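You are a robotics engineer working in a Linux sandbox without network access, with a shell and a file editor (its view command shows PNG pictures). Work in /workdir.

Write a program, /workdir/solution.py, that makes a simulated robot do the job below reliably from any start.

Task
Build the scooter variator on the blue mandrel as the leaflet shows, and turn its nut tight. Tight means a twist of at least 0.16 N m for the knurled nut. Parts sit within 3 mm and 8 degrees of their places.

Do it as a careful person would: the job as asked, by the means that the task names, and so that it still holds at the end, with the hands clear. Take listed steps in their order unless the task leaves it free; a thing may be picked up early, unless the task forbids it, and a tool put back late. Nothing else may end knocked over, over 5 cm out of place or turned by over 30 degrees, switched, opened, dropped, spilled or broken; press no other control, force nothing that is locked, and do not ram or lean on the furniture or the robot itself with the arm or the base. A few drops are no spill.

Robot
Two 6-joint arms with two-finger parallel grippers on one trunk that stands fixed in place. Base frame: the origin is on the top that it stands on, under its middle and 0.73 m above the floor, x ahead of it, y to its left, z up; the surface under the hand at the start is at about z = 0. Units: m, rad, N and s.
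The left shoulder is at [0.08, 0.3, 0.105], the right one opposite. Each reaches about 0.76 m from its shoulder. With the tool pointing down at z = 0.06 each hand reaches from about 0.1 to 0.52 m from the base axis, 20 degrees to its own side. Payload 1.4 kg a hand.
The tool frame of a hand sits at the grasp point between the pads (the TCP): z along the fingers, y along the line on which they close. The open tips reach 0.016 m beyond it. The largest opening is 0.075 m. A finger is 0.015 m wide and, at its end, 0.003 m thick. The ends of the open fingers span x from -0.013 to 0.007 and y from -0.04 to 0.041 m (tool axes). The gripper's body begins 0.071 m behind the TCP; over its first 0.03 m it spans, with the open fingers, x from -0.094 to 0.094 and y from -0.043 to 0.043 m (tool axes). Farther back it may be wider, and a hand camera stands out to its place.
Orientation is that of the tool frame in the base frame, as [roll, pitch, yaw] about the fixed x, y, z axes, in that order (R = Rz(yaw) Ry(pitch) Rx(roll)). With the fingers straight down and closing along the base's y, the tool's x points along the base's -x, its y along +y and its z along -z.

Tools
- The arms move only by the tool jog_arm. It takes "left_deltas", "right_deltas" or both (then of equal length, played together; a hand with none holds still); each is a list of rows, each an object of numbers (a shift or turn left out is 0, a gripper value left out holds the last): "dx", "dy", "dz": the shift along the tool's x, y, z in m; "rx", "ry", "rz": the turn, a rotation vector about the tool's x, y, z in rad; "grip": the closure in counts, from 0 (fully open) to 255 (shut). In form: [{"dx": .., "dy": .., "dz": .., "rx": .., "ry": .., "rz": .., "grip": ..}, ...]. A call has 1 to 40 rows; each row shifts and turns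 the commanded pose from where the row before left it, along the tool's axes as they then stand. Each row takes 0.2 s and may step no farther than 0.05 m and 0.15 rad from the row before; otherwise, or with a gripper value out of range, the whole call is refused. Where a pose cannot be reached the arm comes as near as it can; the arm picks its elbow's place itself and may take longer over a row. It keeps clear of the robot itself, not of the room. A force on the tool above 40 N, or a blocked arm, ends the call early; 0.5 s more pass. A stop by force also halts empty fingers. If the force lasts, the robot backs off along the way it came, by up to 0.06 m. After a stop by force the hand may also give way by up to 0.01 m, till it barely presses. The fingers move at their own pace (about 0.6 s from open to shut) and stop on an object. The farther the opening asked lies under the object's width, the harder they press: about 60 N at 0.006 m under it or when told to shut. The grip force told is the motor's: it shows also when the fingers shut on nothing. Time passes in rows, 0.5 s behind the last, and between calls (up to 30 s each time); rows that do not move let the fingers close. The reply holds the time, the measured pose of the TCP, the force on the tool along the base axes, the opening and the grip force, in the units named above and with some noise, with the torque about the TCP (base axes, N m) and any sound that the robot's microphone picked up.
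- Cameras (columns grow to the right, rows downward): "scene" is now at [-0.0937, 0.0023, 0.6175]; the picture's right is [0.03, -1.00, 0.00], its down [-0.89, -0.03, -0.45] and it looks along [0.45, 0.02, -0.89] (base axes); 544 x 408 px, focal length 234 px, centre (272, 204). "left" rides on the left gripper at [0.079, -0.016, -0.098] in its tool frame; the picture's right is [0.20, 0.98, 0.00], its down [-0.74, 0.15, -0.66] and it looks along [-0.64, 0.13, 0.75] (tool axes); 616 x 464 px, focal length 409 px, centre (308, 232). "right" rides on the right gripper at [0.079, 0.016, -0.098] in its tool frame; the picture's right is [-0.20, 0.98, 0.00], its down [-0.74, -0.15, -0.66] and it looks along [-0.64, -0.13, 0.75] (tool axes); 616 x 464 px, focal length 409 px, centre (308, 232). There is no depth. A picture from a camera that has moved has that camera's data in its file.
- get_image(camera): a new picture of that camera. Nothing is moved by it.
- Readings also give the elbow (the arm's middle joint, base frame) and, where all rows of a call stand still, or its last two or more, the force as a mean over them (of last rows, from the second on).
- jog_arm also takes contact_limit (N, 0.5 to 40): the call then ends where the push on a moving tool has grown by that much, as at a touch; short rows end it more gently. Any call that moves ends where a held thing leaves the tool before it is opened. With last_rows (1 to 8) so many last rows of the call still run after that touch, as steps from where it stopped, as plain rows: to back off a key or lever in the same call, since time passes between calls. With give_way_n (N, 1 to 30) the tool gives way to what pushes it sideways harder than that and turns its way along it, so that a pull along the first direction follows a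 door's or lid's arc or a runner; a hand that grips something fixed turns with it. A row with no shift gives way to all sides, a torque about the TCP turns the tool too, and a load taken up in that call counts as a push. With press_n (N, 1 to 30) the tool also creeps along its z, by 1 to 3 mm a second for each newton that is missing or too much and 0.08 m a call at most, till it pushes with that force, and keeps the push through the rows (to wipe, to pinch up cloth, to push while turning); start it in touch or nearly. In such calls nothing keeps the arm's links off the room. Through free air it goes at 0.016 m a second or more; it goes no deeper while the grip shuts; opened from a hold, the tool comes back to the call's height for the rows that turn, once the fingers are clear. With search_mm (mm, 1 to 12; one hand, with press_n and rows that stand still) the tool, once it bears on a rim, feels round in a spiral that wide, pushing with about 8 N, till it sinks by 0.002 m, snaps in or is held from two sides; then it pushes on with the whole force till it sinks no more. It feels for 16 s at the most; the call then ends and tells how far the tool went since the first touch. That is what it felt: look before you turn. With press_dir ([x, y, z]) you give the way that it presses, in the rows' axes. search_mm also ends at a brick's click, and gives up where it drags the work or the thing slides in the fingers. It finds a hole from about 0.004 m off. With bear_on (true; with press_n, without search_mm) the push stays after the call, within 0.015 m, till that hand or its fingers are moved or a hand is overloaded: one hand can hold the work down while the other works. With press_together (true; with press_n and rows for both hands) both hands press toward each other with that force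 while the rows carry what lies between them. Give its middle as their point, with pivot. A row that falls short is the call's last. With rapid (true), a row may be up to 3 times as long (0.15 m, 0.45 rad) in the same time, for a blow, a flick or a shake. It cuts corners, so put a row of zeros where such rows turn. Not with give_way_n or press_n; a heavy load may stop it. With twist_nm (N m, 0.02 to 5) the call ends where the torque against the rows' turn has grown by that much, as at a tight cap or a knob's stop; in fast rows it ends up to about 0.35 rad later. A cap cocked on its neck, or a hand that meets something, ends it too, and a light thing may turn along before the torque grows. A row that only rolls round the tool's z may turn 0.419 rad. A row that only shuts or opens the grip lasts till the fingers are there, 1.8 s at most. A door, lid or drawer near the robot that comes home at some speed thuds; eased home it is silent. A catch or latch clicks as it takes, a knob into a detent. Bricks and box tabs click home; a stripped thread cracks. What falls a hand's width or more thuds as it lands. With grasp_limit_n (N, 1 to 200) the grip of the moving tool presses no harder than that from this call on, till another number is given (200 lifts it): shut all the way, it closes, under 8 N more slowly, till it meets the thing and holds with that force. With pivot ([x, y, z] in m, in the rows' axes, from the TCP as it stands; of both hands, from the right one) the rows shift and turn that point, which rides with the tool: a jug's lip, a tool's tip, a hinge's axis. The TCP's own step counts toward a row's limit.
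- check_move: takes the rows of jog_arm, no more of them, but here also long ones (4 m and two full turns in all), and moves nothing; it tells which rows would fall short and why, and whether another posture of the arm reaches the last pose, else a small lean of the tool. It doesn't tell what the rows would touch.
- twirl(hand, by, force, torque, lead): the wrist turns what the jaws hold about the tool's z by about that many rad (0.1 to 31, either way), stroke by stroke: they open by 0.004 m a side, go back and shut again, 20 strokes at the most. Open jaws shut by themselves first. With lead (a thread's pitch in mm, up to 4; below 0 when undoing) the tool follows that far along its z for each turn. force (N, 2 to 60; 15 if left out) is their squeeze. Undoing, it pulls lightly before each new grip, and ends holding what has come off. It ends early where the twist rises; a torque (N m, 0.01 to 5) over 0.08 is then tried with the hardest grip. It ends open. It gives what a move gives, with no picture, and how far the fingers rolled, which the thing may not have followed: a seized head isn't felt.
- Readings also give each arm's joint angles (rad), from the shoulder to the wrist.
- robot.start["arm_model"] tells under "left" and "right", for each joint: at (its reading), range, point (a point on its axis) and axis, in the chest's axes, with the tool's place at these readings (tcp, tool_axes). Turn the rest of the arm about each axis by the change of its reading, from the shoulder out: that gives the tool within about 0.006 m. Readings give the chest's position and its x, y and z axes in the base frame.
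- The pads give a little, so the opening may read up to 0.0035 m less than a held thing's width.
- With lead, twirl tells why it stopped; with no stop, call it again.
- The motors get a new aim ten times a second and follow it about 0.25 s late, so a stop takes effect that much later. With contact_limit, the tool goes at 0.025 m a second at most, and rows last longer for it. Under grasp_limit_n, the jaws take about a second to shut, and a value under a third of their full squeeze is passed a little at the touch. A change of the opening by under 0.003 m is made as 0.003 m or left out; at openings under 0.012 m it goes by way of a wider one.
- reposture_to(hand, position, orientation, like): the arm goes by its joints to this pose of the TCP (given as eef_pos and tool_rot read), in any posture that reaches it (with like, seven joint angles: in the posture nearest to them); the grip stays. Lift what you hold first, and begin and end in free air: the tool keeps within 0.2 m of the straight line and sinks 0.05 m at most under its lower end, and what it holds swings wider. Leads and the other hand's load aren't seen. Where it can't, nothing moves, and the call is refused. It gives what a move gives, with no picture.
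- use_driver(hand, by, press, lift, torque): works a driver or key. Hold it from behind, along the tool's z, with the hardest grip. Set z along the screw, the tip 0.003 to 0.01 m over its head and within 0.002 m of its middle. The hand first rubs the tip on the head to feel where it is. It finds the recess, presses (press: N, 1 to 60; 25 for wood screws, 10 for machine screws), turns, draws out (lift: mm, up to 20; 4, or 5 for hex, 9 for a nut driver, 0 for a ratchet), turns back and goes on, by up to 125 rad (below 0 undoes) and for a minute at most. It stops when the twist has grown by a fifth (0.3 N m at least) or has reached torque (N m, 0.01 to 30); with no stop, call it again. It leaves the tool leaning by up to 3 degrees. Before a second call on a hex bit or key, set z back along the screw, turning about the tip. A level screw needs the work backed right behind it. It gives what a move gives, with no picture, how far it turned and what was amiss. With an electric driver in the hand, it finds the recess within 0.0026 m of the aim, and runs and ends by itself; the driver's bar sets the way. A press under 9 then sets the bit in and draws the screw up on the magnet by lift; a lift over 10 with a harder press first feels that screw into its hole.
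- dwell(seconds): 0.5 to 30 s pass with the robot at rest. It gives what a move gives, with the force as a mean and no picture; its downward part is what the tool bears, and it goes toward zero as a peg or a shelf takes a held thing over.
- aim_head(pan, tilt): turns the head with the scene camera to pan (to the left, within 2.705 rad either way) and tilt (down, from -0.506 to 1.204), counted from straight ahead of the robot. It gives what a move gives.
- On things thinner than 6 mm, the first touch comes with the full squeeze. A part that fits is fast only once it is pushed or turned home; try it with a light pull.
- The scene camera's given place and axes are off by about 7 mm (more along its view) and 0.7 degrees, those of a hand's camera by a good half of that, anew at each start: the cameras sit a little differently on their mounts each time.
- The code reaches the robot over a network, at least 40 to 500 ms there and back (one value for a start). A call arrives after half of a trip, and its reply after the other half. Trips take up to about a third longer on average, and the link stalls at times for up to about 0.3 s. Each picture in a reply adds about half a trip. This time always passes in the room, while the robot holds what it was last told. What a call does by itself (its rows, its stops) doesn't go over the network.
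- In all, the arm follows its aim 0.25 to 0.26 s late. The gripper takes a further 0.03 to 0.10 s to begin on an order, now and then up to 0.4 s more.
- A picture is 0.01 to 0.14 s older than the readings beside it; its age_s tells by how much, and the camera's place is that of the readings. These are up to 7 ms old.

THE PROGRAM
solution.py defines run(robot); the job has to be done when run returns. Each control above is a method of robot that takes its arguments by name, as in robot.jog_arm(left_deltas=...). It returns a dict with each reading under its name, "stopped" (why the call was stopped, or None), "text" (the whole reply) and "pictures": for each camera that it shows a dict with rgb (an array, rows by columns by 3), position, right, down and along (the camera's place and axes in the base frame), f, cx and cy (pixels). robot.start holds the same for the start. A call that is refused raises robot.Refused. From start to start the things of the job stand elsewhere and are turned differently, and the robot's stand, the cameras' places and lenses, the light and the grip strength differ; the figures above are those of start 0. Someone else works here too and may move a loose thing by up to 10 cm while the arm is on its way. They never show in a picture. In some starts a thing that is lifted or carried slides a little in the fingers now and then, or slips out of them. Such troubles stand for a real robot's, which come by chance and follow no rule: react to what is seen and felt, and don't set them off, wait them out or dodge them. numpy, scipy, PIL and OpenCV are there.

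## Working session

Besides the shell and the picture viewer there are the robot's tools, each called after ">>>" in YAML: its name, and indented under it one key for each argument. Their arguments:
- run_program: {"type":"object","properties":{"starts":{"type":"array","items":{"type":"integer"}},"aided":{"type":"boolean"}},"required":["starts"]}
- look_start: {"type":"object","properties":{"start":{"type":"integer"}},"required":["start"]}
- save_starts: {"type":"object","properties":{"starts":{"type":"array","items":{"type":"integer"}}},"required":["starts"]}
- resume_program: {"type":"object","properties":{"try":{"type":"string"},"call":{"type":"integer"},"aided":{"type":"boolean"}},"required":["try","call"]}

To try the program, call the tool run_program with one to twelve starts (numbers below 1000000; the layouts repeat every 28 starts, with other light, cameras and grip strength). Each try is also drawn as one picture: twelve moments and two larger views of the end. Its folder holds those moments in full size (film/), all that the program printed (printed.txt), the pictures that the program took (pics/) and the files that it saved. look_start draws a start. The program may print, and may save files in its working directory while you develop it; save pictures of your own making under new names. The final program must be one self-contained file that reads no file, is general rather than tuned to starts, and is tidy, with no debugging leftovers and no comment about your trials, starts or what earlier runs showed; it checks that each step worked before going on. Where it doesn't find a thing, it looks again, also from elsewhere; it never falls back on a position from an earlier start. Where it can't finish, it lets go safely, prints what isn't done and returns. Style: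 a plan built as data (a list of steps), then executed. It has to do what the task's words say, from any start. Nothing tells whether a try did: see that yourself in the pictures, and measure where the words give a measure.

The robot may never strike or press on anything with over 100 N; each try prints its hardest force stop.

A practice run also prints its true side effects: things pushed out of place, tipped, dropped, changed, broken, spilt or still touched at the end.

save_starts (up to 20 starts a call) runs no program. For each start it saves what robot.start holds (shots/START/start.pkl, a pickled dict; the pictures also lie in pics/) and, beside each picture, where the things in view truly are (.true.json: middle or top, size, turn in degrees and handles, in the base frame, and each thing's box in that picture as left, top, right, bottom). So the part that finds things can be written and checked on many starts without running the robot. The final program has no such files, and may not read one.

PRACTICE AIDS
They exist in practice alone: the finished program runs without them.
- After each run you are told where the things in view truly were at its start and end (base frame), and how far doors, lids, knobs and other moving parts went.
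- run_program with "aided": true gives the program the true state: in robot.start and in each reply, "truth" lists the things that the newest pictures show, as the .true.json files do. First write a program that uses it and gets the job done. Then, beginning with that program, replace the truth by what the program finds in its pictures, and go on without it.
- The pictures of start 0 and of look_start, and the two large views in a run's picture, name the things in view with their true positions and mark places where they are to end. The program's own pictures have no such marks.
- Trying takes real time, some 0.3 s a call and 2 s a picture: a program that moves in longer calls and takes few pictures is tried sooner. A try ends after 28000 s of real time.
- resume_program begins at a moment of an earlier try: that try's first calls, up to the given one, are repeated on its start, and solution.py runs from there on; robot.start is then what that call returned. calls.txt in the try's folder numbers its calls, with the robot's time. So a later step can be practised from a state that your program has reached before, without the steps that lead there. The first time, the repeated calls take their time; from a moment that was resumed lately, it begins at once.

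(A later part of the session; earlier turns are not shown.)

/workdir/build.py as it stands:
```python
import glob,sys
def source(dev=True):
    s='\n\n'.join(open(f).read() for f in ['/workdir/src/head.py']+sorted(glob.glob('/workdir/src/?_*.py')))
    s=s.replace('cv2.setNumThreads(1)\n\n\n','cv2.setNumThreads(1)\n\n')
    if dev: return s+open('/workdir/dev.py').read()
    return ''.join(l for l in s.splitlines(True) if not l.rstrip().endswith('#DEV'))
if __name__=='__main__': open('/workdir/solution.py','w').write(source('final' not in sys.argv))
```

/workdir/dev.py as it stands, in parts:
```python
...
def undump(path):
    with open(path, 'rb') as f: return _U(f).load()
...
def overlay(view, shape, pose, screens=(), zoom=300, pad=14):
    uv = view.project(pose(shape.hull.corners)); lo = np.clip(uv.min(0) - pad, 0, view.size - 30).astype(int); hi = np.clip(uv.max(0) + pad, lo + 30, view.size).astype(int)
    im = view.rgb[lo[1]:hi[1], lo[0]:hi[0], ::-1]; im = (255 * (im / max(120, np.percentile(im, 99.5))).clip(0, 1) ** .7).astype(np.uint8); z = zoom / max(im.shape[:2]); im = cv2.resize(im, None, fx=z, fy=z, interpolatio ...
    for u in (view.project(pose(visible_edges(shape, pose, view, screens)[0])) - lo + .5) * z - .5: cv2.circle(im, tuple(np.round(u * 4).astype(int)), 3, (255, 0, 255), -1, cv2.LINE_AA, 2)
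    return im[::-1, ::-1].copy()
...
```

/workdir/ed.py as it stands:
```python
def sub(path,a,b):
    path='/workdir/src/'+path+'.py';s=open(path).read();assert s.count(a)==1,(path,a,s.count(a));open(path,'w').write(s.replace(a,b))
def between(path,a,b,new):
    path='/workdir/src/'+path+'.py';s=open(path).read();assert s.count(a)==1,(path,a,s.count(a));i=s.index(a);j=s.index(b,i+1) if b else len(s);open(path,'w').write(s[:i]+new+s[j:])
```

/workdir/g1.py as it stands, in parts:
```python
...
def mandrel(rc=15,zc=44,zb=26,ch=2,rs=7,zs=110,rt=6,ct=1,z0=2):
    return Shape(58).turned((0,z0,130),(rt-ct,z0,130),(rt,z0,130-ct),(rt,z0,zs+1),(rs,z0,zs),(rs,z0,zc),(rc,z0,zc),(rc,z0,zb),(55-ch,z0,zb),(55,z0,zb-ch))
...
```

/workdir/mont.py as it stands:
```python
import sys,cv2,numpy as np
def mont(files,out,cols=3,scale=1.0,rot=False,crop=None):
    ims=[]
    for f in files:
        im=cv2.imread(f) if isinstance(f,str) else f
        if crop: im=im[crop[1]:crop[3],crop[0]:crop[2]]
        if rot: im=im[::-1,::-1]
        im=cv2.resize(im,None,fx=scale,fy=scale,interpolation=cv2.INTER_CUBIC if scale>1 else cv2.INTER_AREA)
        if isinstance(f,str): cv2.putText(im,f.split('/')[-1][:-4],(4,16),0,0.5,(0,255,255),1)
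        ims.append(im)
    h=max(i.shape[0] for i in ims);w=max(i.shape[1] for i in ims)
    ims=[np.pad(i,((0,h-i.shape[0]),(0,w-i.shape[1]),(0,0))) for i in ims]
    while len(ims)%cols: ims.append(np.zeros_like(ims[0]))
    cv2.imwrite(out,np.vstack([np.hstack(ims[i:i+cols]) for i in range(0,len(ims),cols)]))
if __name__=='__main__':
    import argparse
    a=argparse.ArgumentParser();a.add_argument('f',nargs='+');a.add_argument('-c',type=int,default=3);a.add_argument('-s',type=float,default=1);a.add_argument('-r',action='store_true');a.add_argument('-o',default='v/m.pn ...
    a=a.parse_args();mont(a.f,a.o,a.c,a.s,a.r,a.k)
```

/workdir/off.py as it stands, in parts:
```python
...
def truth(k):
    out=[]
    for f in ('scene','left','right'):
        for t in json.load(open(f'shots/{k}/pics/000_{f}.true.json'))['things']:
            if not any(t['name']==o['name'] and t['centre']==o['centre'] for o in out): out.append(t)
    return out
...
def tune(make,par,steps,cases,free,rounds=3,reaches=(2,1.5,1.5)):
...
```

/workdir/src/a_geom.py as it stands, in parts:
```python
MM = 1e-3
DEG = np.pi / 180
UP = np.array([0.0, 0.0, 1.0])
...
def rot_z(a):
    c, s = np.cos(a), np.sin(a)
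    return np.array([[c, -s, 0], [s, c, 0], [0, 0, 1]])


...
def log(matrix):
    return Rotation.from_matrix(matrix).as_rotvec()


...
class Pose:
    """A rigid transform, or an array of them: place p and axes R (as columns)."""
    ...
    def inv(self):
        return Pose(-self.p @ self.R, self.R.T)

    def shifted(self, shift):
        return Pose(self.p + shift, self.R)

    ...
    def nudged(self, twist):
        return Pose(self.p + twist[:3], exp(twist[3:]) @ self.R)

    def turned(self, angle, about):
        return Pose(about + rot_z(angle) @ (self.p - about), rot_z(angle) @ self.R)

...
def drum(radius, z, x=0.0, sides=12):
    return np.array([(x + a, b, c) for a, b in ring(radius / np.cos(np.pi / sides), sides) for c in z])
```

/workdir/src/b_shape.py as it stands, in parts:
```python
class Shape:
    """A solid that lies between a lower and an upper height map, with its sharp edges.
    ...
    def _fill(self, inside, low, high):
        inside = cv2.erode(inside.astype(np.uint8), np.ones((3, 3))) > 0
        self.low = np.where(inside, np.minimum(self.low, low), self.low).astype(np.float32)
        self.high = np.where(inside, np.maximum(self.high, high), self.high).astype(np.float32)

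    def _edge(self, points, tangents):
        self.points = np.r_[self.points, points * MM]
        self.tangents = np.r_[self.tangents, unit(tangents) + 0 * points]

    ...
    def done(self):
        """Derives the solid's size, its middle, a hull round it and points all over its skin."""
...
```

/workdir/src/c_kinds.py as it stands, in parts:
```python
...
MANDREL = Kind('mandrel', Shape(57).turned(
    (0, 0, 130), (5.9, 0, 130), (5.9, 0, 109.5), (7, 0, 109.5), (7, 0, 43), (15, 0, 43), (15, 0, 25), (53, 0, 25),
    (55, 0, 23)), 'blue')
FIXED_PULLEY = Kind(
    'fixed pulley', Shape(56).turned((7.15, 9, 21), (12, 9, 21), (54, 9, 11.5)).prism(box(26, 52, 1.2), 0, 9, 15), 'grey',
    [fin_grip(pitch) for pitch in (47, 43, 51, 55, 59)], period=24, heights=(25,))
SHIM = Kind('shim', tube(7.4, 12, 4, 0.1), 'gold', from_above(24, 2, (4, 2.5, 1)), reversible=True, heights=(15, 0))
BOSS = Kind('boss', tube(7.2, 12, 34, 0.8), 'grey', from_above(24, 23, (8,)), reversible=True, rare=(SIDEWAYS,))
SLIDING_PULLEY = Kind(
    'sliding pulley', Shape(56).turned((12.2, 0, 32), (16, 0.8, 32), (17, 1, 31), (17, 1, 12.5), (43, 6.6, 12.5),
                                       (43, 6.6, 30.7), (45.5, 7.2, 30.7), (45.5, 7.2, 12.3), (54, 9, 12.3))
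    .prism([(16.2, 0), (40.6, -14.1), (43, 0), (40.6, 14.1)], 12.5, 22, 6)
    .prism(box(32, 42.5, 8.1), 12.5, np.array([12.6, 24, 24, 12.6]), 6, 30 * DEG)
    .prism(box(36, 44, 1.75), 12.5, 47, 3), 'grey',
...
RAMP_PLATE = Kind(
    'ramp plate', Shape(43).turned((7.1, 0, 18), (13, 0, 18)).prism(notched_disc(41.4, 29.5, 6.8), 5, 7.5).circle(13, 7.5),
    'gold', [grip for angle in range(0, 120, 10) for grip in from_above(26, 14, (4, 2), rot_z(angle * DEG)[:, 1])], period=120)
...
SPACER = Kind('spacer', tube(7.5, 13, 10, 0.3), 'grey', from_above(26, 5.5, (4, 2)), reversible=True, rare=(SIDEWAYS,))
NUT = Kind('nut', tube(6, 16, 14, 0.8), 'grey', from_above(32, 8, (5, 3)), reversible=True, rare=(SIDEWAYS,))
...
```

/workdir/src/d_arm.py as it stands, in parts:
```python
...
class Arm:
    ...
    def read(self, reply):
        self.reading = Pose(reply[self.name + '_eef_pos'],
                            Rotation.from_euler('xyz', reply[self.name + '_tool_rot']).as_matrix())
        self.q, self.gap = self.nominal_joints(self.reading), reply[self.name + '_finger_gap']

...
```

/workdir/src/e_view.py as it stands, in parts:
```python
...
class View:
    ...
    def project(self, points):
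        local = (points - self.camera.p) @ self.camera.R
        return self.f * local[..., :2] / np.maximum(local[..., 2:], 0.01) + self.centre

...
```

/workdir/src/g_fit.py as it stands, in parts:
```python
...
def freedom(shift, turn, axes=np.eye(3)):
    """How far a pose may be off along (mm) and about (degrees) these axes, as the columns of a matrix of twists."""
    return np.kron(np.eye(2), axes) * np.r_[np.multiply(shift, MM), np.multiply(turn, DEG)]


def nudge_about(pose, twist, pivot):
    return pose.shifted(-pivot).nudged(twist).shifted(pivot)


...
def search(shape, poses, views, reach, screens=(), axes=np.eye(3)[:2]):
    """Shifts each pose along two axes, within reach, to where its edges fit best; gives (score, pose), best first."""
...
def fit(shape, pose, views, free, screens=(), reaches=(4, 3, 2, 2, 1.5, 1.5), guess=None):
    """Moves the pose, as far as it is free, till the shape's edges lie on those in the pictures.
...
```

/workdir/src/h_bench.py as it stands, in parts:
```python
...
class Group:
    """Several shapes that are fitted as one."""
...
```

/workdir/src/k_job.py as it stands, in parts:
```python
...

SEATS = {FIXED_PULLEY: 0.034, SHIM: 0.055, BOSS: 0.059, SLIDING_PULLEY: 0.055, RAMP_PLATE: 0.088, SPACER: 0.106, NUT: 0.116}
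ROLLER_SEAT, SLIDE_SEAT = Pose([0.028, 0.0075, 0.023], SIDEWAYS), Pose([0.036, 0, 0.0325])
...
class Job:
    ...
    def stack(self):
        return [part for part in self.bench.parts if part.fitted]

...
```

View /workdir/v/m.png

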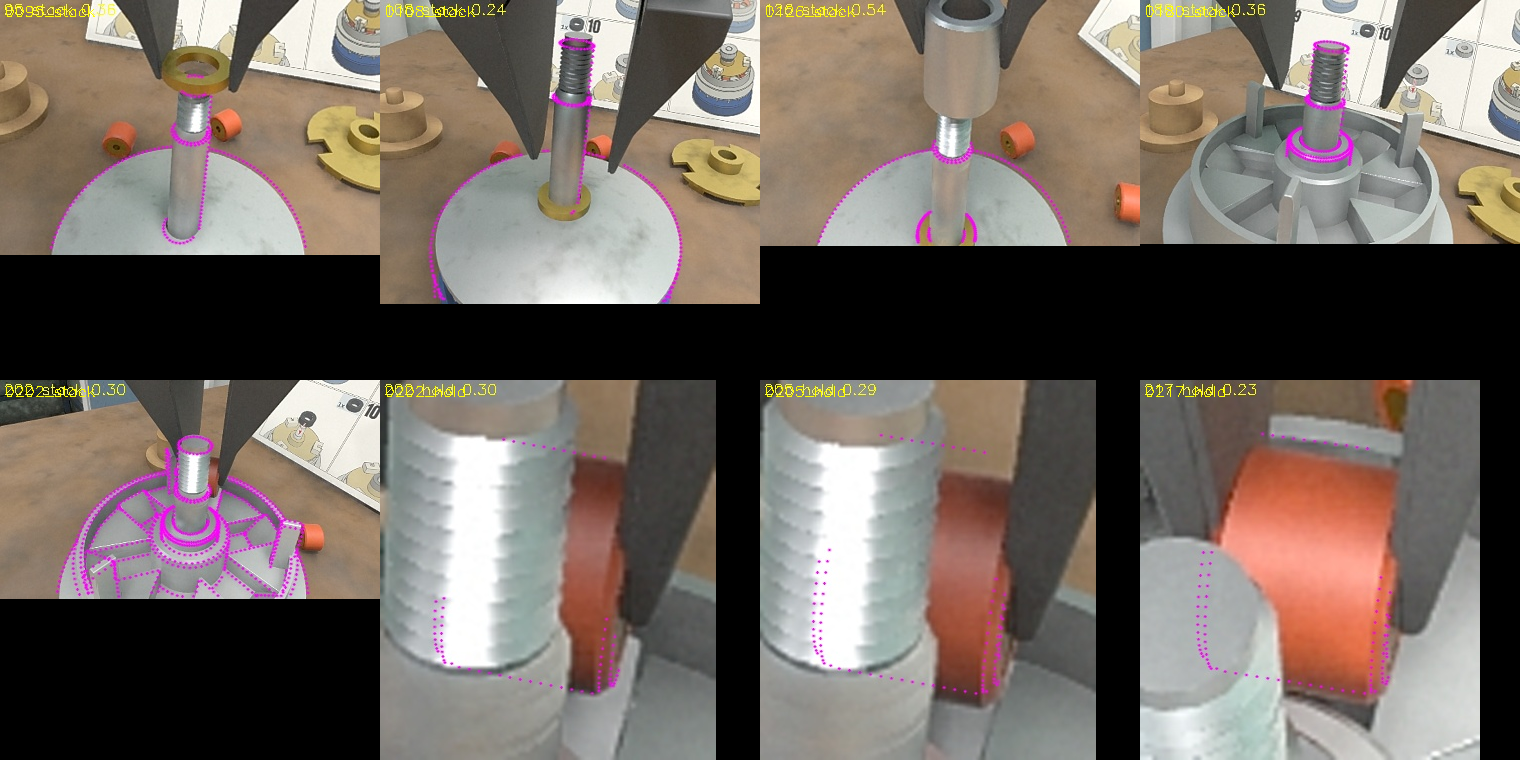

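```bash
cd /workdir && cat > t24.py <<'E'
exec(open('off.py').read())
def crop(f,pts,z=420,pad=12):
    v,part,pose,before=undump(f);uv=v.project(pose(pts));lo=np.clip(uv.min(0)-pad,0,None).astype(int);hi=(uv.max(0)+pad).astype(int)
    im=v.rgb[lo[1]:hi[1],lo[0]:hi[0],::-1][::-1,::-1];s=z/im.shape[0];return cv2.resize(im,None,fx=s,fy=s,interpolation=cv2.INTER_CUBIC)
P=drum(10,(95,133))*MM
fs=['012_start2/ov/0108_stack','012_start2/ov/0202_stack','012_start2/ov/0018_stack','012_start17/ov/'+sorted(f for f in os.listdir('runs/012_start17/ov') if f.endswith('stack.pkl'))[-5][:-4]]
ims=[crop('runs/'+f+'.pkl',P,520) for f in fs]
im=cv2.imread('runs/012_start13/pics/061_left.png')[::-1,::-1][60:260,260:360];ims.append(cv2.resize(im,None,fx=2.6,fy=2.6,interpolation=cv2.INTER_CUBIC))
cv2.imwrite('v/m.png',np.hstack([i[:519] for i in ims]))
E
python t24.py
```

```text
(no output)
```

View /workdir/v/m.png

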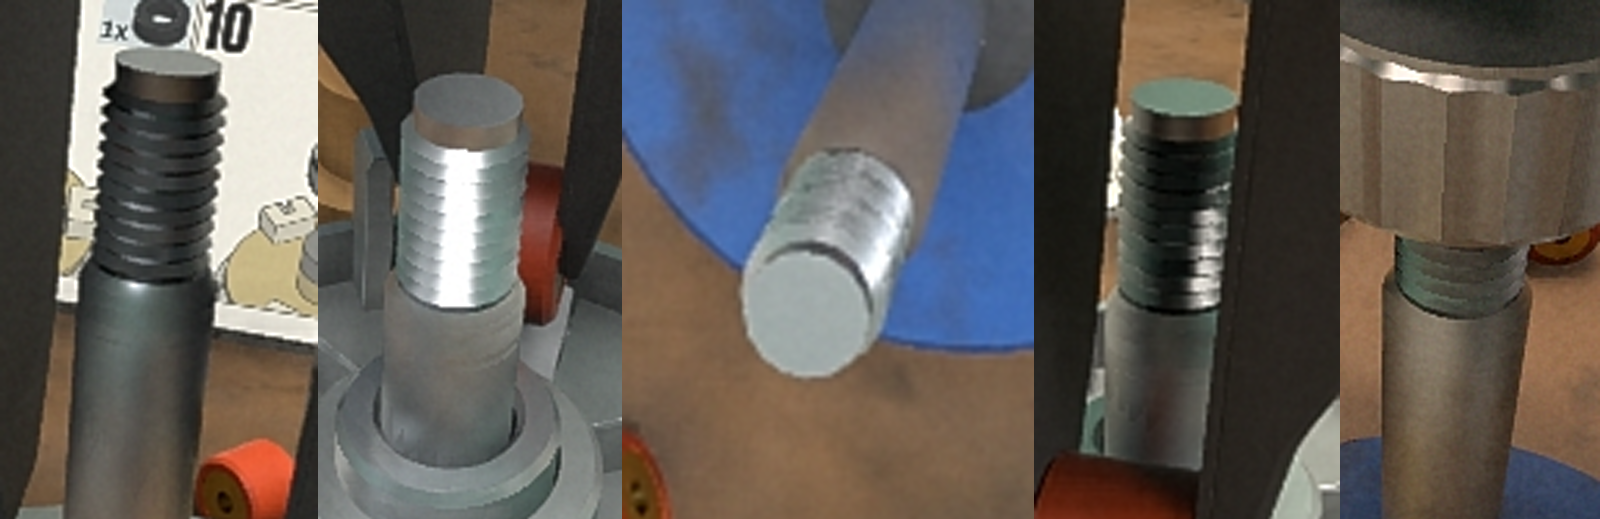

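```bash
cd /workdir && python - <<'E'
from ed import *
between('b_shape',"    def _fill(","    def _edge(",'''    def _fill(self, inside, low, high):
        kernel = np.ones((3, 3))
        self.low = np.minimum(self.low, cv2.dilate(np.float32(np.where(inside, low, 1e3)), kernel))
        self.high = np.maximum(self.high, cv2.erode(np.float32(np.where(inside, high, -1e3)), kernel))

''')
E
cat > t24.py <<'E'
exec(open('off.py').read())
import functools
def mand(pr=5,pz=127,tr=5.9,sz=110,cz=108.5,sr=7,colr=15,colz=43,top=130):
    return Shape(57).turned((0,0,top),(pr,0,top),(pr,0,pz),(tr,0,pz),(tr,0,sz),(sr,0,cz),(sr,0,colz),(colr,0,colz),(colr,0,25),(53,0,25),(55,0,23)).done()
FREE=freedom((3,3,3),(1.5,1.5,0))
cases=[]
for k in (2,5,9,17,22,13):
    fs=sorted(glob.glob(f'runs/012_start{k}/ov/*stack.pkl'))
    for f in fs[:1]:
        v,_,pose,_=undump(f);scr=[]
        if k==13:
            _,nut,p,_=undump(f.replace('stack','hold'));scr=[(NUT.shape,p)]
        cases.append([pose,[v],scr])
s=mand()
for c in cases:
    f=fit(s,c[0],c[1],FREE,c[2]);c[0]=f.pose;print(round(f.score,2),f.count,log(f.pose.R)/DEG,f.pose.p*1e3)
par=tune(mand,dict(pr=5,pz=127,tr=5.9,sz=110,cz=108.5,sr=7,colr=15,colz=43),dict(pr=.2,pz=.6,tr=.2,sz=.6,cz=.6,sr=.2,colr=.4,colz=.6),cases,FREE,2)
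s=mand(**par);mont([overlay(c[1][0],s,c[0],c[2],400) for c in cases],'v/m.png',3)
E
timeout 500 python t24.py
```

```text
0.66 570 [-0.1  0.8 -0. ] [325.9 346.4   0.7]
0.68 580 [-0.1  0.5 -0. ] [322.6  94.3  -2.7]
0.67 580 [-0.2  0.9  0. ] [345.5 133.1  -2.1]
0.73 571 [0.1 0.6 0. ] [349.5 127.5  -2.9]
0.65 574 [-0.3  0.7 -0. ] [345.4  19.4  -1.8]
0.66 351 [-0.7  1.1  0. ] [338.4 131.1  -1.4]
0.679 {'pr': 5, 'pz': 127, 'tr': 5.9, 'sz': 110, 'cz': 108.5, 'sr': 7, 'colr': 15, 'colz': 42.4}
0.682 {'pr': 5.1, 'pz': 127.3, 'tr': 5.9, 'sz': 110, 'cz': 108.2, 'sr': 6.9, 'colr': 15, 'colz': 42.7}
```

```bash
cd /workdir && python - <<'E'
from ed import *
between('c_kinds',"    (0, 0, 130), (5.9","FIXED_PULLEY = Kind",'''    (0, 0, 130), (5.05, 0, 130), (5.05, 0, 127.2), (5.9, 0, 127.2), (5.9, 0, 110), (6.95, 0, 108.3), (6.95, 0, 42.4),
    (15, 0, 42.4), (15, 0, 25), (53, 0, 25), (55, 0, 23)), 'blue')
''')
sub('k_job',"{FIXED_PULLEY: 0.034, SHIM: 0.055, BOSS: 0.059, SLIDING_PULLEY: 0.055, RAMP_PLATE: 0.088, SPACER: 0.106, NUT: 0.116}","{FIXED_PULLEY: 0.0333, SHIM: 0.0543, BOSS: 0.0583, SLIDING_PULLEY: 0.0543, RAMP_PLATE: 0.0873, SPACER: 0.1053,\n         NUT: 0.1153}")
E
cat > t25.py <<'E'
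exec(open('off.py').read())
FREE=freedom((3,3,3),(1.5,1.5,3))
ORD=[FIXED_PULLEY,SHIM,BOSS,SLIDING_PULLEY];ims=[]
for k in (2,9,17,22):
    jobs=sorted((int(f.split('call')[1][:-4]),f) for f in glob.glob(f'runs/012_start{k}/job*pkl'));last=None
    m=[t for t in truth(k) if 'mandrel' in t['name']][0]['centre']
    for f in sorted(glob.glob(f'runs/012_start{k}/ov/*stack.pkl')):
        n=int(f.split('/')[-1][:4]);J=undump([j for c,j in jobs if c<n][-1]);v,_,pose,_=undump(f);scr=[]
        if last is not None and abs(v.q-last).max()<.03: continue
        last=v.q
        for tag in('hold','seated'):
            if os.path.exists(f.replace('stack',tag)): _,p,pp,_=undump(f.replace('stack',tag));scr=[(p.kind.shape,pp)]
        base=J.mandrel.pose;mem=[]
        for p in J.stack():
            r=base.inv()@p.pose
            if p.kind in SEATS: r.p[2]=SEATS[p.kind]
            mem.append((p.kind.shape,r))
        g=Group(mem);pose=Pose(pose.p,rot_z(pose.yaw));s=search(g,[pose],[v],.004,scr)[0][1];r=fit(g,s,[v],FREE,scr,(5,4,3,3,2,2,1.5,1.5))
        H=rot_z(-v.q[0]);q=v.q
        print(k,n,len(mem),round(r.score,2),r.count,'pitch',round((q[1]+q[2]+q[3]-np.pi)/DEG),'q5,6',(q[4:]/DEG).round(),'tilt',np.cross(UP,r.pose.R[:,2])@H/DEG,'top err',(r.pose([0,0,.13])-[m[0],m[1],.13])@H*1e3)
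        if k==17: ims.append(overlay(v,g,r.pose,scr,380))
mont(ims[1:9],'v/m.png',4)
E
timeout 500 python t25.py
```

```text
2 18 1 0.66 569 pitch 6 q5,6 [131. -83.] tilt [-0.5  0.6  0. ] top err [1.2 2.8 0.7]
2 62 1 0.31 131 pitch 7 q5,6 [45. 79.] tilt [ 1.1 -0.3  0. ] top err [ 1.  -4.6  8.2]
2 90 2 0.12 213 pitch -20 q5,6 [ 84. -12.] tilt [2.2 2.1 0. ] top err [ 7.6 -5.3 -0.5]
2 108 2 0.39 307 pitch -21 q5,6 [ 83. -11.] tilt [-0.   0.6  0. ] top err [ 2.4  0.2 -1.4]
2 124 3 0.08 346 pitch -14 q5,6 [101.  39.] tilt [1.2 2.4 0. ] top err [ 7.6 -2.6  0.3]
2 140 3 0.19 414 pitch -15 q5,6 [101.  39.] tilt [ 2.3 -1.5  0. ] top err [-1.1 -4.1 -1.6]
2 146 4 0.1 345 pitch -29 q5,6 [88. -2.] tilt [2.2 1.  0. ] top err [ 5.3 -4.8 -0.7]
2 180 4 0.38 312 pitch -33 q5,6 [87. -1.] tilt [-0.3  0.3  0. ] top err [ 0.2 -0.5  1.4]
2 202 5 0.38 958 pitch -17 q5,6 [97. 27.] tilt [ 0.8 -0.8  0. ] top err [ 0.5 -1.8  0.4]
2 209 5 0.52 1050 pitch 4 q5,6 [85. 21.] tilt [ 0.3 -0.2  0. ] top err [ 0.9 -2.   0.6]
9 18 1 0.67 582 pitch 2 q5,6 [132. -87.] tilt [-0.9  0.2  0. ] top err [ 2.2 -1.3 -2. ]
9 62 1 0.58 168 pitch -4 q5,6 [45. 97.] tilt [0.3 1.2 0. ] top err [ 0.9 -1.5 -2.9]
9 87 2 0.7 240 pitch -9 q5,6 [ 88. -18.] tilt [-0.5  0.4  0. ] top err [ 0.8 -2.3  0. ]
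9 99 2 0.59 390 pitch -8 q5,6 [ 88. -18.] tilt [-0.6  0.6  0. ] top err [ 1.8 -1.2  0.3]
17 18 1 0.74 571 pitch 0 q5,6 [46. 87.] tilt [0.1 0.6 0. ] top err [-1.4 -1.5 -2.9]
17 71 1 0.19 162 pitch -10 q5,6 [134. -97.] tilt [-0.6  0.7  0. ] top err [4.9 0.1 2. ]
17 97 2 0.65 233 pitch -11 q5,6 [ 83. -28.] tilt [-0.8  0.   0. ] top err [ 0.  -1.7  0.1]
17 121 2 0.55 319 pitch -11 q5,6 [ 81. -29.] tilt [-0.8  0.2  0. ] top err [ 0.7 -1.6  0.7]
17 150 3 0.1 279 pitch -22 q5,6 [88.  0.] tilt [-3.2 -0.8  0. ] top err [-2.1  6.5  1. ]
17 152 3 0.32 243 pitch -23 q5,6 [89.  0.] tilt [-1.7  0.1  0. ] top err [ 1.6  1.6 -0. ]
17 168 3 0.31 402 pitch -23 q5,6 [89.  1.] tilt [-1.4 -0.2  0. ] top err [-0.3  1.9  1.2]
17 174 4 0.13 396 pitch -23 q5,6 [88.  0.] tilt [-3.3 -0.6  0. ] top err [-1.2  6.8  0.3]
17 215 4 0.23 315 pitch -26 q5,6 [89.  0.] tilt [-0.5  0.8  0. ] top err [ 5.5  0.7 -1.8]
17 240 5 0.22 949 pitch -10 q5,6 [ 86. -25.] tilt [-0.7  0.6  0. ] top err [ 0.9 -0.9  1.3]
17 260 5 0.11 943 pitch -11 q5,6 [ 88. -25.] tilt [-1.5  1.   0. ] top err [2.7 1.5 0. ]
17 283 6 0.48 1008 pitch -16 q5,6 [ 81. -31.] tilt [-0.8  0.7  0. ] top err [ 1.2 -2.1 -1.2]
17 285 6 0.55 1062 pitch -15 q5,6 [ 79. -37.] tilt [-0.7  0.6  0. ] top err [ 1.  -2.5 -1.1]
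17 287 6 0.53 989 pitch -17 q5,6 [ 80. -31.] tilt [-0.8  0.7  0. ] top err [ 1.3 -2.3 -1.2]
17 316 7 0.21 1243 pitch -3 q5,6 [95. 79.] tilt [0.7 0.8 0. ] top err [ 0.1 -1.3 -0.9]
22 41 1 0.63 577 pitch -5 q5,6 [ 47. 101.] tilt [-0.4  0.5  0. ] top err [-0.8 -2.1 -2. ]
22 86 1 0.47 164 pitch -15 q5,6 [ 132. -108.] tilt [-1.2 -0.6  0. ] top err [ 0.2  0.4 -5.2]
22 114 2 0.61 227 pitch -17 q5,6 [ 86. -14.] tilt [-0.6 -0.   0. ] top err [ 2.  -1.6  0.4]
```

View /workdir/v/m.png

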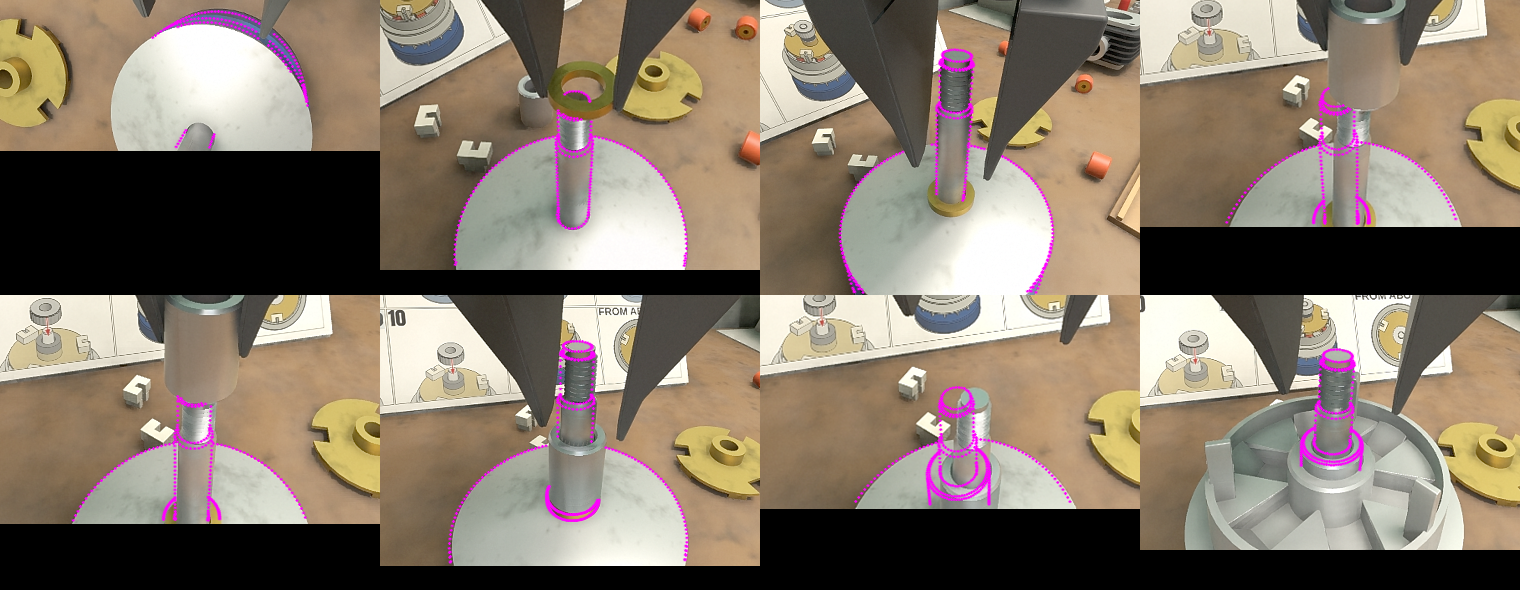

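```bash
cd /workdir && grep -E "^\[(150|152|168|174|215|240|260) " runs/012_start17/notes.txt | grep -v truth | cut -c1-100; cat > t26.py <<'E'
exec(open('off.py').read())
k,n=17,174
jobs=sorted((int(f.split('call')[1][:-4]),f) for f in glob.glob(f'runs/012_start{k}/job*pkl'))
J=undump([j for c,j in jobs if c<n][-1]);v,_,pose,before=undump(f'runs/012_start{k}/ov/{n:04d}_stack.pkl')
base=J.mandrel.pose;mem=[(p.kind.shape,Pose([0,0,SEATS.get(p.kind,0)])) for p in J.stack()];g=Group(mem)
print([(base.inv()@p.pose).p*1e3 for p in J.stack()])
ims=[overlay(v,g,before,(),380),overlay(v,g,pose,(),380)]
sc,s=search(g,[before],[v],.004)[0];print(sc,(s-before)*1e3);ims.append(overlay(v,g,s,(),380))
r=fit(g,s,[v],freedom((3,3,3),(1.5,1.5,3)));print(r.score,(r.pose-before)*1e3);ims.append(overlay(v,g,r.pose,(),380))
mont(ims,'v/m.png',4)
E
python t26.py
```

```text
[150 251] hold boss 0.5 226 [-1.   0.3  1.7  0.4  1.2 -0.2]
[150 251] stack  0.61 211 [ 0.8 -0.8  0.6 -0.7 -0.   0. ]
[150 251] aim [-1.3  1.1  0.3] 1.5
[152 254] hold boss 0.46 224 [ 0.  -0.   0.1 -0.1 -0.2  0.1]
[152 254] stack  0.6 175 [-0.4 -1.7  1.2 -0.6 -0.4 -0. ]
[152 254] aim [-0.6 -1.1  0.3] 0.3
[168 279] stack  0.55 317 [ 1.  -1.   0.8 -0.9 -0.2  0. ]
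[168 279] seated boss 0.62 243 [ 1.5 -0.4 -1.4 -0.  -0.1  0.8]
[174 287] stack  0.41 319 [ 0.4 -0.1  1.3 -1.   0.  -0. ]
[215 361] stack  0.33 265 [ 1.1 -1.6  0.5 -0.1  0.1  0. ]
[215 361] seated sliding pulley 0.57 639 [ 0.9 -0.5 -0.6 -0.2  0.7 -0.1]
[240 409] hold roller 0.4 68 [ 0.1  0.2 -0.2  0.7 -0.6 -0.3]
[240 409] stack  0.3 850 [ 0.5 -2.5  0.5  0.1  0.   0. ]
[240 409] aim [ 1.5  0.4 -0.9] 1.2
[260 438] stack  0.24 778 [-0.7 -1.   0.5 -0.6 -0.3 -0.1]
[260 438] seated roller 0.45 144 [-0.   0.  -0.5  0.1 -0.1 -0.6]
[array([-0. ,  0.1, 33.4]), array([0., 0., 0.]), array([ 0.1, -0.1, 54.9]), array([-0.1, -0.1, 59.1])]
0.37401898124828636 [ 1.4 -1.   0.   0.   0.   0. ]
0.12372859955213701 [  2.1  -1.4  -1.  -45.7  28.5  -0.4]
```

View /workdir/v/m.png

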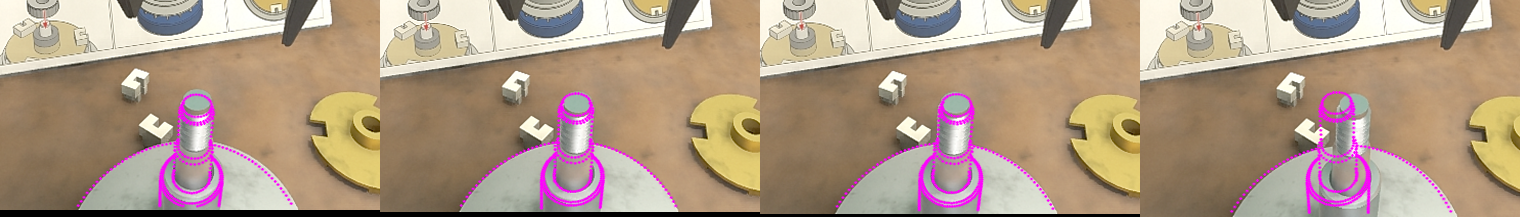

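```bash
cd /workdir && python - <<'E'
from ed import *
sub('g_fit',"    return pose.shifted(-pivot).nudged(twist).shifted(pivot)","    return Pose(pivot).nudged(twist) @ pose.shifted(-pivot)")
E
mkdir -p cache_old; cp cache/* cache_old/; (timeout 570 python t10.py 0 2 5 8 9 11 > a.txt 2>&1 & timeout 570 python t10.py 13 15 17 22 23 27 > b.txt 2>&1; wait); grep -hv fingers a.txt b.txt; timeout 200 python t25.py
```

```text
0 4840 5012 {} err [-0.2 -0.8 -0. ] [0.7 0.5 0.8] tip [-0.1 -0.7 -0.4] shift [16.3  3.9 -1.8] [np.float64(-3.4)] 4311
2 2624 2748 {} err [1.9 0.7 0.6] [0.9 0.9 1.4] tip [-0.7 -0.4 -0.8] shift [-5.3 -1.6  3.1] [np.float64(-2.4)] 7113
5 5476 5647 {} err [-1.4  0.6 -0.5] [0.7 0.6 1.1] tip [ 0.7 -0.3 -0.3] shift [-20.    0.9   1.3] [np.float64(-3.0)] 5376
8 3730 3920 {} err [ 0.4 -0.4  0.2] [0.6 0.5 1.4] tip [-0.3 -0.5 -0.4] shift [1.7 3.1 1.9] [np.float64(-1.2)] 4648
9 4867 5102 {} err [-2.4 -1.4 -0.4] [1.  0.6 0.9] tip [ 0.8 -0.1 -0.3] shift [-3.1 -3.8  1.1] [np.float64(-2.9)] 5226
11 1788 1844 {} err [-3.7 11.   1.4] [1.7 1.4 1.9] tip [-0.4 -0.2 -0.6] shift [8.5 7.5 2.9] [np.float64(0.9)] 6860
13 3740 3931 {} err [-1.1 -0.9 -0.7] [0.6 0.5 0.8] tip [ 0.2 -0.8 -0.3] shift [ 3.  -0.9  0.2] [np.float64(-2.3)] 6323
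15 4611 4775 {} err [-1.7 -1.8 -0. ] [1.9 1.3 1. ] tip [ 0.5 -0.1 -0.5] shift [ 2.8 -9.8 -0.5] [np.float64(-2.1)] 6271
17 4594 4753 {} err [-1.8  0.1 -0.9] [0.7 0.6 1.1] tip [ 0.4  0.1 -0.5] shift [ 8.9 -2.6 -2.2] [np.float64(-2.8)] 5409
22 5185 5293 {} err [-1.3 -0.  -0.5] [0.9 0.8 0.8] tip [ 0.6  0.1 -0.5] shift [-8.6 -2.2 -0.9] [np.float64(-3.3)] 5864
23 4811 5050 {} err [-0.6 -0.2 -0.5] [1.3 0.9 0.8] tip [ 0.5  0.5 -0.4] shift [ 7.2 -7.8 -2.1] [np.float64(-4.3)] 4574
27 5721 5896 {} err [-0.  -1.2  0. ] [1.1 0.9 0.7] tip [-0.1  0.4 -0.4] shift [-13.3  -7.9   2.2] [np.float64(-2.9)] 4456
2 18 1 0.66 569 pitch 6 q5,6 [131. -83.] tilt [-0.5  0.6  0. ] top err [1.2 2.8 0.7]
2 62 1 0.69 170 pitch 7 q5,6 [45. 79.] tilt [0.7 0.1 0. ] top err [ 1.8 -2.5  1.7]
2 90 2 0.5 234 pitch -20 q5,6 [ 84. -12.] tilt [1.2 1.2 0. ] top err [ 3.2 -1.5  0.8]
2 108 2 0.38 305 pitch -21 q5,6 [ 83. -11.] tilt [-0.   0.6  0. ] top err [ 2.2  0.2 -1.4]
2 124 3 0.54 327 pitch -14 q5,6 [101.  39.] tilt [-0.3  0.7  0. ] top err [ 3.7  1.3 -0.7]
2 140 3 0.37 413 pitch -15 q5,6 [101.  39.] tilt [ 0.9 -0.6  0. ] top err [ 0.7 -1.1 -1.5]
2 146 4 0.43 325 pitch -29 q5,6 [88. -2.] tilt [0.3 0.5 0. ] top err [ 2.4 -0.5  1. ]
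2 180 4 0.42 312 pitch -33 q5,6 [87. -1.] tilt [-0.5  0.1  0. ] top err [ 1.  -0.   1.3]
2 202 5 0.46 958 pitch -17 q5,6 [97. 27.] tilt [ 0.3 -0.1  0. ] top err [ 1.6 -1.1  0.5]
2 209 5 0.56 1052 pitch 4 q5,6 [85. 21.] tilt [ 0.2 -0.1  0. ] top err [ 1.1 -1.6  0.6]
9 18 1 0.68 582 pitch 2 q5,6 [132. -87.] tilt [-0.9  0.2  0. ] top err [ 2.2 -1.4 -2.2]
9 62 1 0.71 170 pitch -4 q5,6 [45. 97.] tilt [0.  0.4 0. ] top err [-0.7 -0.7 -1.4]
9 87 2 0.7 239 pitch -9 q5,6 [ 88. -18.] tilt [-0.5  0.4  0. ] top err [ 0.8 -2.3  0. ]
9 99 2 0.61 390 pitch -8 q5,6 [ 88. -18.] tilt [-0.6  0.6  0. ] top err [ 1.7 -1.2  0.3]
17 18 1 0.74 572 pitch 0 q5,6 [46. 87.] tilt [0.1 0.6 0. ] top err [-1.4 -1.5 -2.9]
17 71 1 0.7 175 pitch -10 q5,6 [134. -97.] tilt [-1.1 -0.4  0. ] top err [ 2.  -0.5 -2.4]
17 97 2 0.64 234 pitch -11 q5,6 [ 83. -28.] tilt [-0.8  0.   0. ] top err [ 0.1 -1.7  0.1]
17 121 2 0.57 321 pitch -11 q5,6 [ 81. -29.] tilt [-0.8  0.3  0. ] top err [ 1.  -1.8  0.5]
17 150 3 0.61 271 pitch -22 q5,6 [88.  0.] tilt [-0.9 -0.2  0. ] top err [-0.   0.7  0.5]
17 152 3 0.61 240 pitch -23 q5,6 [89.  0.] tilt [-0.5 -0.7  0. ] top err [-1.  -0.9  0.7]
17 168 3 0.55 414 pitch -23 q5,6 [89.  1.] tilt [-0.5 -0.2  0. ] top err [ 0.2 -0.3  0.8]
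17 174 4 0.57 395 pitch -23 q5,6 [88.  0.] tilt [-0.9  0.   0. ] top err [-0.2  0.4  0.8]
17 215 4 0.41 314 pitch -26 q5,6 [89.  0.] tilt [-0.8  1.   0. ] top err [ 1.4 -0.1  0.6]
17 240 5 0.55 957 pitch -10 q5,6 [ 86. -25.] tilt [-0.8  0.5  0. ] top err [ 1.4 -1.8 -0.9]
17 260 5 0.54 922 pitch -11 q5,6 [ 88. -25.] tilt [-0.6  0.7  0. ] top err [ 0.7 -1.3  0.8]
17 283 6 0.5 1033 pitch -16 q5,6 [ 81. -31.] tilt [-0.7  0.7  0. ] top err [ 1.1 -2.1 -1.2]
17 285 6 0.58 1054 pitch -15 q5,6 [ 79. -37.] tilt [-0.7  0.7  0. ] top err [ 1.  -2.3 -1.1]
17 287 6 0.58 999 pitch -17 q5,6 [ 80. -31.] tilt [-0.7  0.7  0. ] top err [ 1.2 -2.1 -1.2]
17 316 7 0.29 1253 pitch -3 q5,6 [95. 79.] tilt [1.3 1.  0. ] top err [-0.4 -1.  -1.1]
22 41 1 0.65 579 pitch -5 q5,6 [ 47. 101.] tilt [-0.3  0.5  0. ] top err [-0.8 -2.3 -1.7]
22 86 1 0.66 172 pitch -15 q5,6 [ 132. -108.] tilt [-0.7 -0.2  0. ] top err [ 1.7 -1.  -2.5]
22 114 2 0.62 227 pitch -17 q5,6 [ 86. -14.] tilt [-0.6 -0.   0. ] top err [ 2.  -1.6  0.4]
```

```bash
cd /workdir && cat > t26.py <<'E'
exec(open('off.py').read())
ims=[]
for k in (2,5,9,17,22):
    T=[t for t in truth(k) if 'finned fixed' in t['name']][0]
    for f in sorted(glob.glob(f'runs/012_start{k}/ov/*part.pkl')):
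        v,p,pose,before=undump(f)
        if p.kind is not FIXED_PULLEY: continue
        s=FIXED_PULLEY.shape;g=Pose([*pose.p[:2],.025],rot_z(pose.yaw));st=search(s,[g],[v],.005)[0][1];o=[]
        for fr in (freedom((3,3,.8),(.4,.4,0)),freedom((3,3,3),(.7,.7,0)),freedom((5,5,8),(2,2,0))):
            r=fit(s,st,[v],fr,(),(5,4,3,3,2,2,1.5,1.5,1.5));o.append(f"{r.score:.2f} {r.pose(s.middle)*1e3-np.array(T['centre'])*1e3+[0,0,.5]} {log(r.pose.R@g.R.T)[:2]/DEG}")
        print(k,f[-13:-9],r.count,*o,sep=' | ')
        if k in(5,2): ims.append(overlay(v,s,r.pose,(),380))
mont(ims[:2]+ims[3:5],'v/m.png',4)
E
python t26.py
```

```text
2 | 0013 | 303 | 0.78 [ 1.8 -0.1  0.6] [0.3 0.1] | 0.78 [ 1.8 -0.1  0.6] [0.3 0.1] | 0.78 [ 1.8 -0.1  0.6] [0.3 0.1]
2 | 0023 | 129 | 0.65 [1.8 0.6 1.2] [-0.   0.2] | 0.65 [1.8 0.7 1.4] [0.1 0.1] | 0.66 [1.8 0.7 1.4] [0.1 0.1]
5 | 0013 | 311 | 0.72 [-0.5 -2.5 -1.8] [-0.1  0.5] | 0.72 [-0.5 -2.5 -1.8] [-0.1  0.5] | 0.72 [-0.5 -2.5 -1.8] [-0.1  0.5]
5 | 0022 | 133 | 0.73 [-2.4 -0.4 -2.4] [ 0.1 -0.5] | 0.71 [-2.4 -0.4 -3. ] [-0.1 -0.2] | 0.72 [-2.4 -0.4 -2.8] [-0.3 -0.5]
5 | 0024 | 127 | 0.63 [-2.8 -0.  -2.6] [-0.1 -0.6] | 0.65 [-2.8 -0.1 -4.5] [-0.1 -0.1] | 0.65 [-2.8 -0.1 -4.4] [-0.3 -0.3]
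9 | 0013 | 308 | 0.76 [-0.4 -2.5 -0. ] [-0.1  0.4] | 0.76 [-0.4 -2.5 -0. ] [-0.1  0.4] | 0.76 [-0.4 -2.5 -0. ] [-0.1  0.4]
9 | 0023 | 128 | 0.65 [-2.8  0.4 -0.3] [-0.4  0.2] | 0.66 [-2.8  0.3 -0.4] [-0.5  0.3] | 0.66 [-2.8  0.3 -0.5] [-0.6  0.4]
9 | 0026 | 128 | 0.56 [-2.7 -1.7 -0.1] [-0.3  0.1] | 0.57 [-2.7 -1.8 -0.3] [-0.5  0.3] | 0.57 [-2.8 -1.9 -0.5] [-0.5  0.5]
17 | 0013 | 308 | 0.73 [ 0.8 -2.8 -2.2] [-0.1  0.6] | 0.73 [ 0.8 -2.8 -2.2] [-0.1  0.6] | 0.73 [ 0.8 -2.8 -2.2] [-0.1  0.6]
17 | 0026 | 129 | 0.55 [-0.4 -0.5 -1.4] [-0.  -0.2] | 0.58 [-0.6 -0.8 -2.4] [-0.2  0.4] | 0.57 [-0.7 -0.9 -3. ] [-0.   0.9]
17 | 0028 | 123 | 0.57 [-0.4 -0.6 -0.9] [-0.  -0.3] | 0.61 [-0.7 -1.2 -2.2] [-0.3  0.4] | 0.61 [-0.8 -1.4 -2.8] [-0.3  0.8]
22 | 0013 | 310 | 0.67 [-0.  -4.1 -2.1] [-0.3  0.5] | 0.67 [ 0.  -4.1 -2.1] [-0.3  0.5] | 0.67 [ 0.  -4.1 -2.1] [-0.3  0.5]
22 | 0046 | 120 | 0.59 [-1.3 -1.7 -1.2] [ 0.3 -0.6] | 0.60 [-1.4 -1.7 -2.5] [-0.5  0.4] | 0.61 [-1.5 -1.8 -2.7] [-0.7  0.5]
22 | 0048 | 121 | 0.55 [-1.  -1.7 -1.4] [-0.4 -0.1] | 0.59 [-1.2 -2.  -2.2] [-0.6  0.4] | 0.61 [-1.2 -2.1 -2.3] [-0.8  0.5]
```

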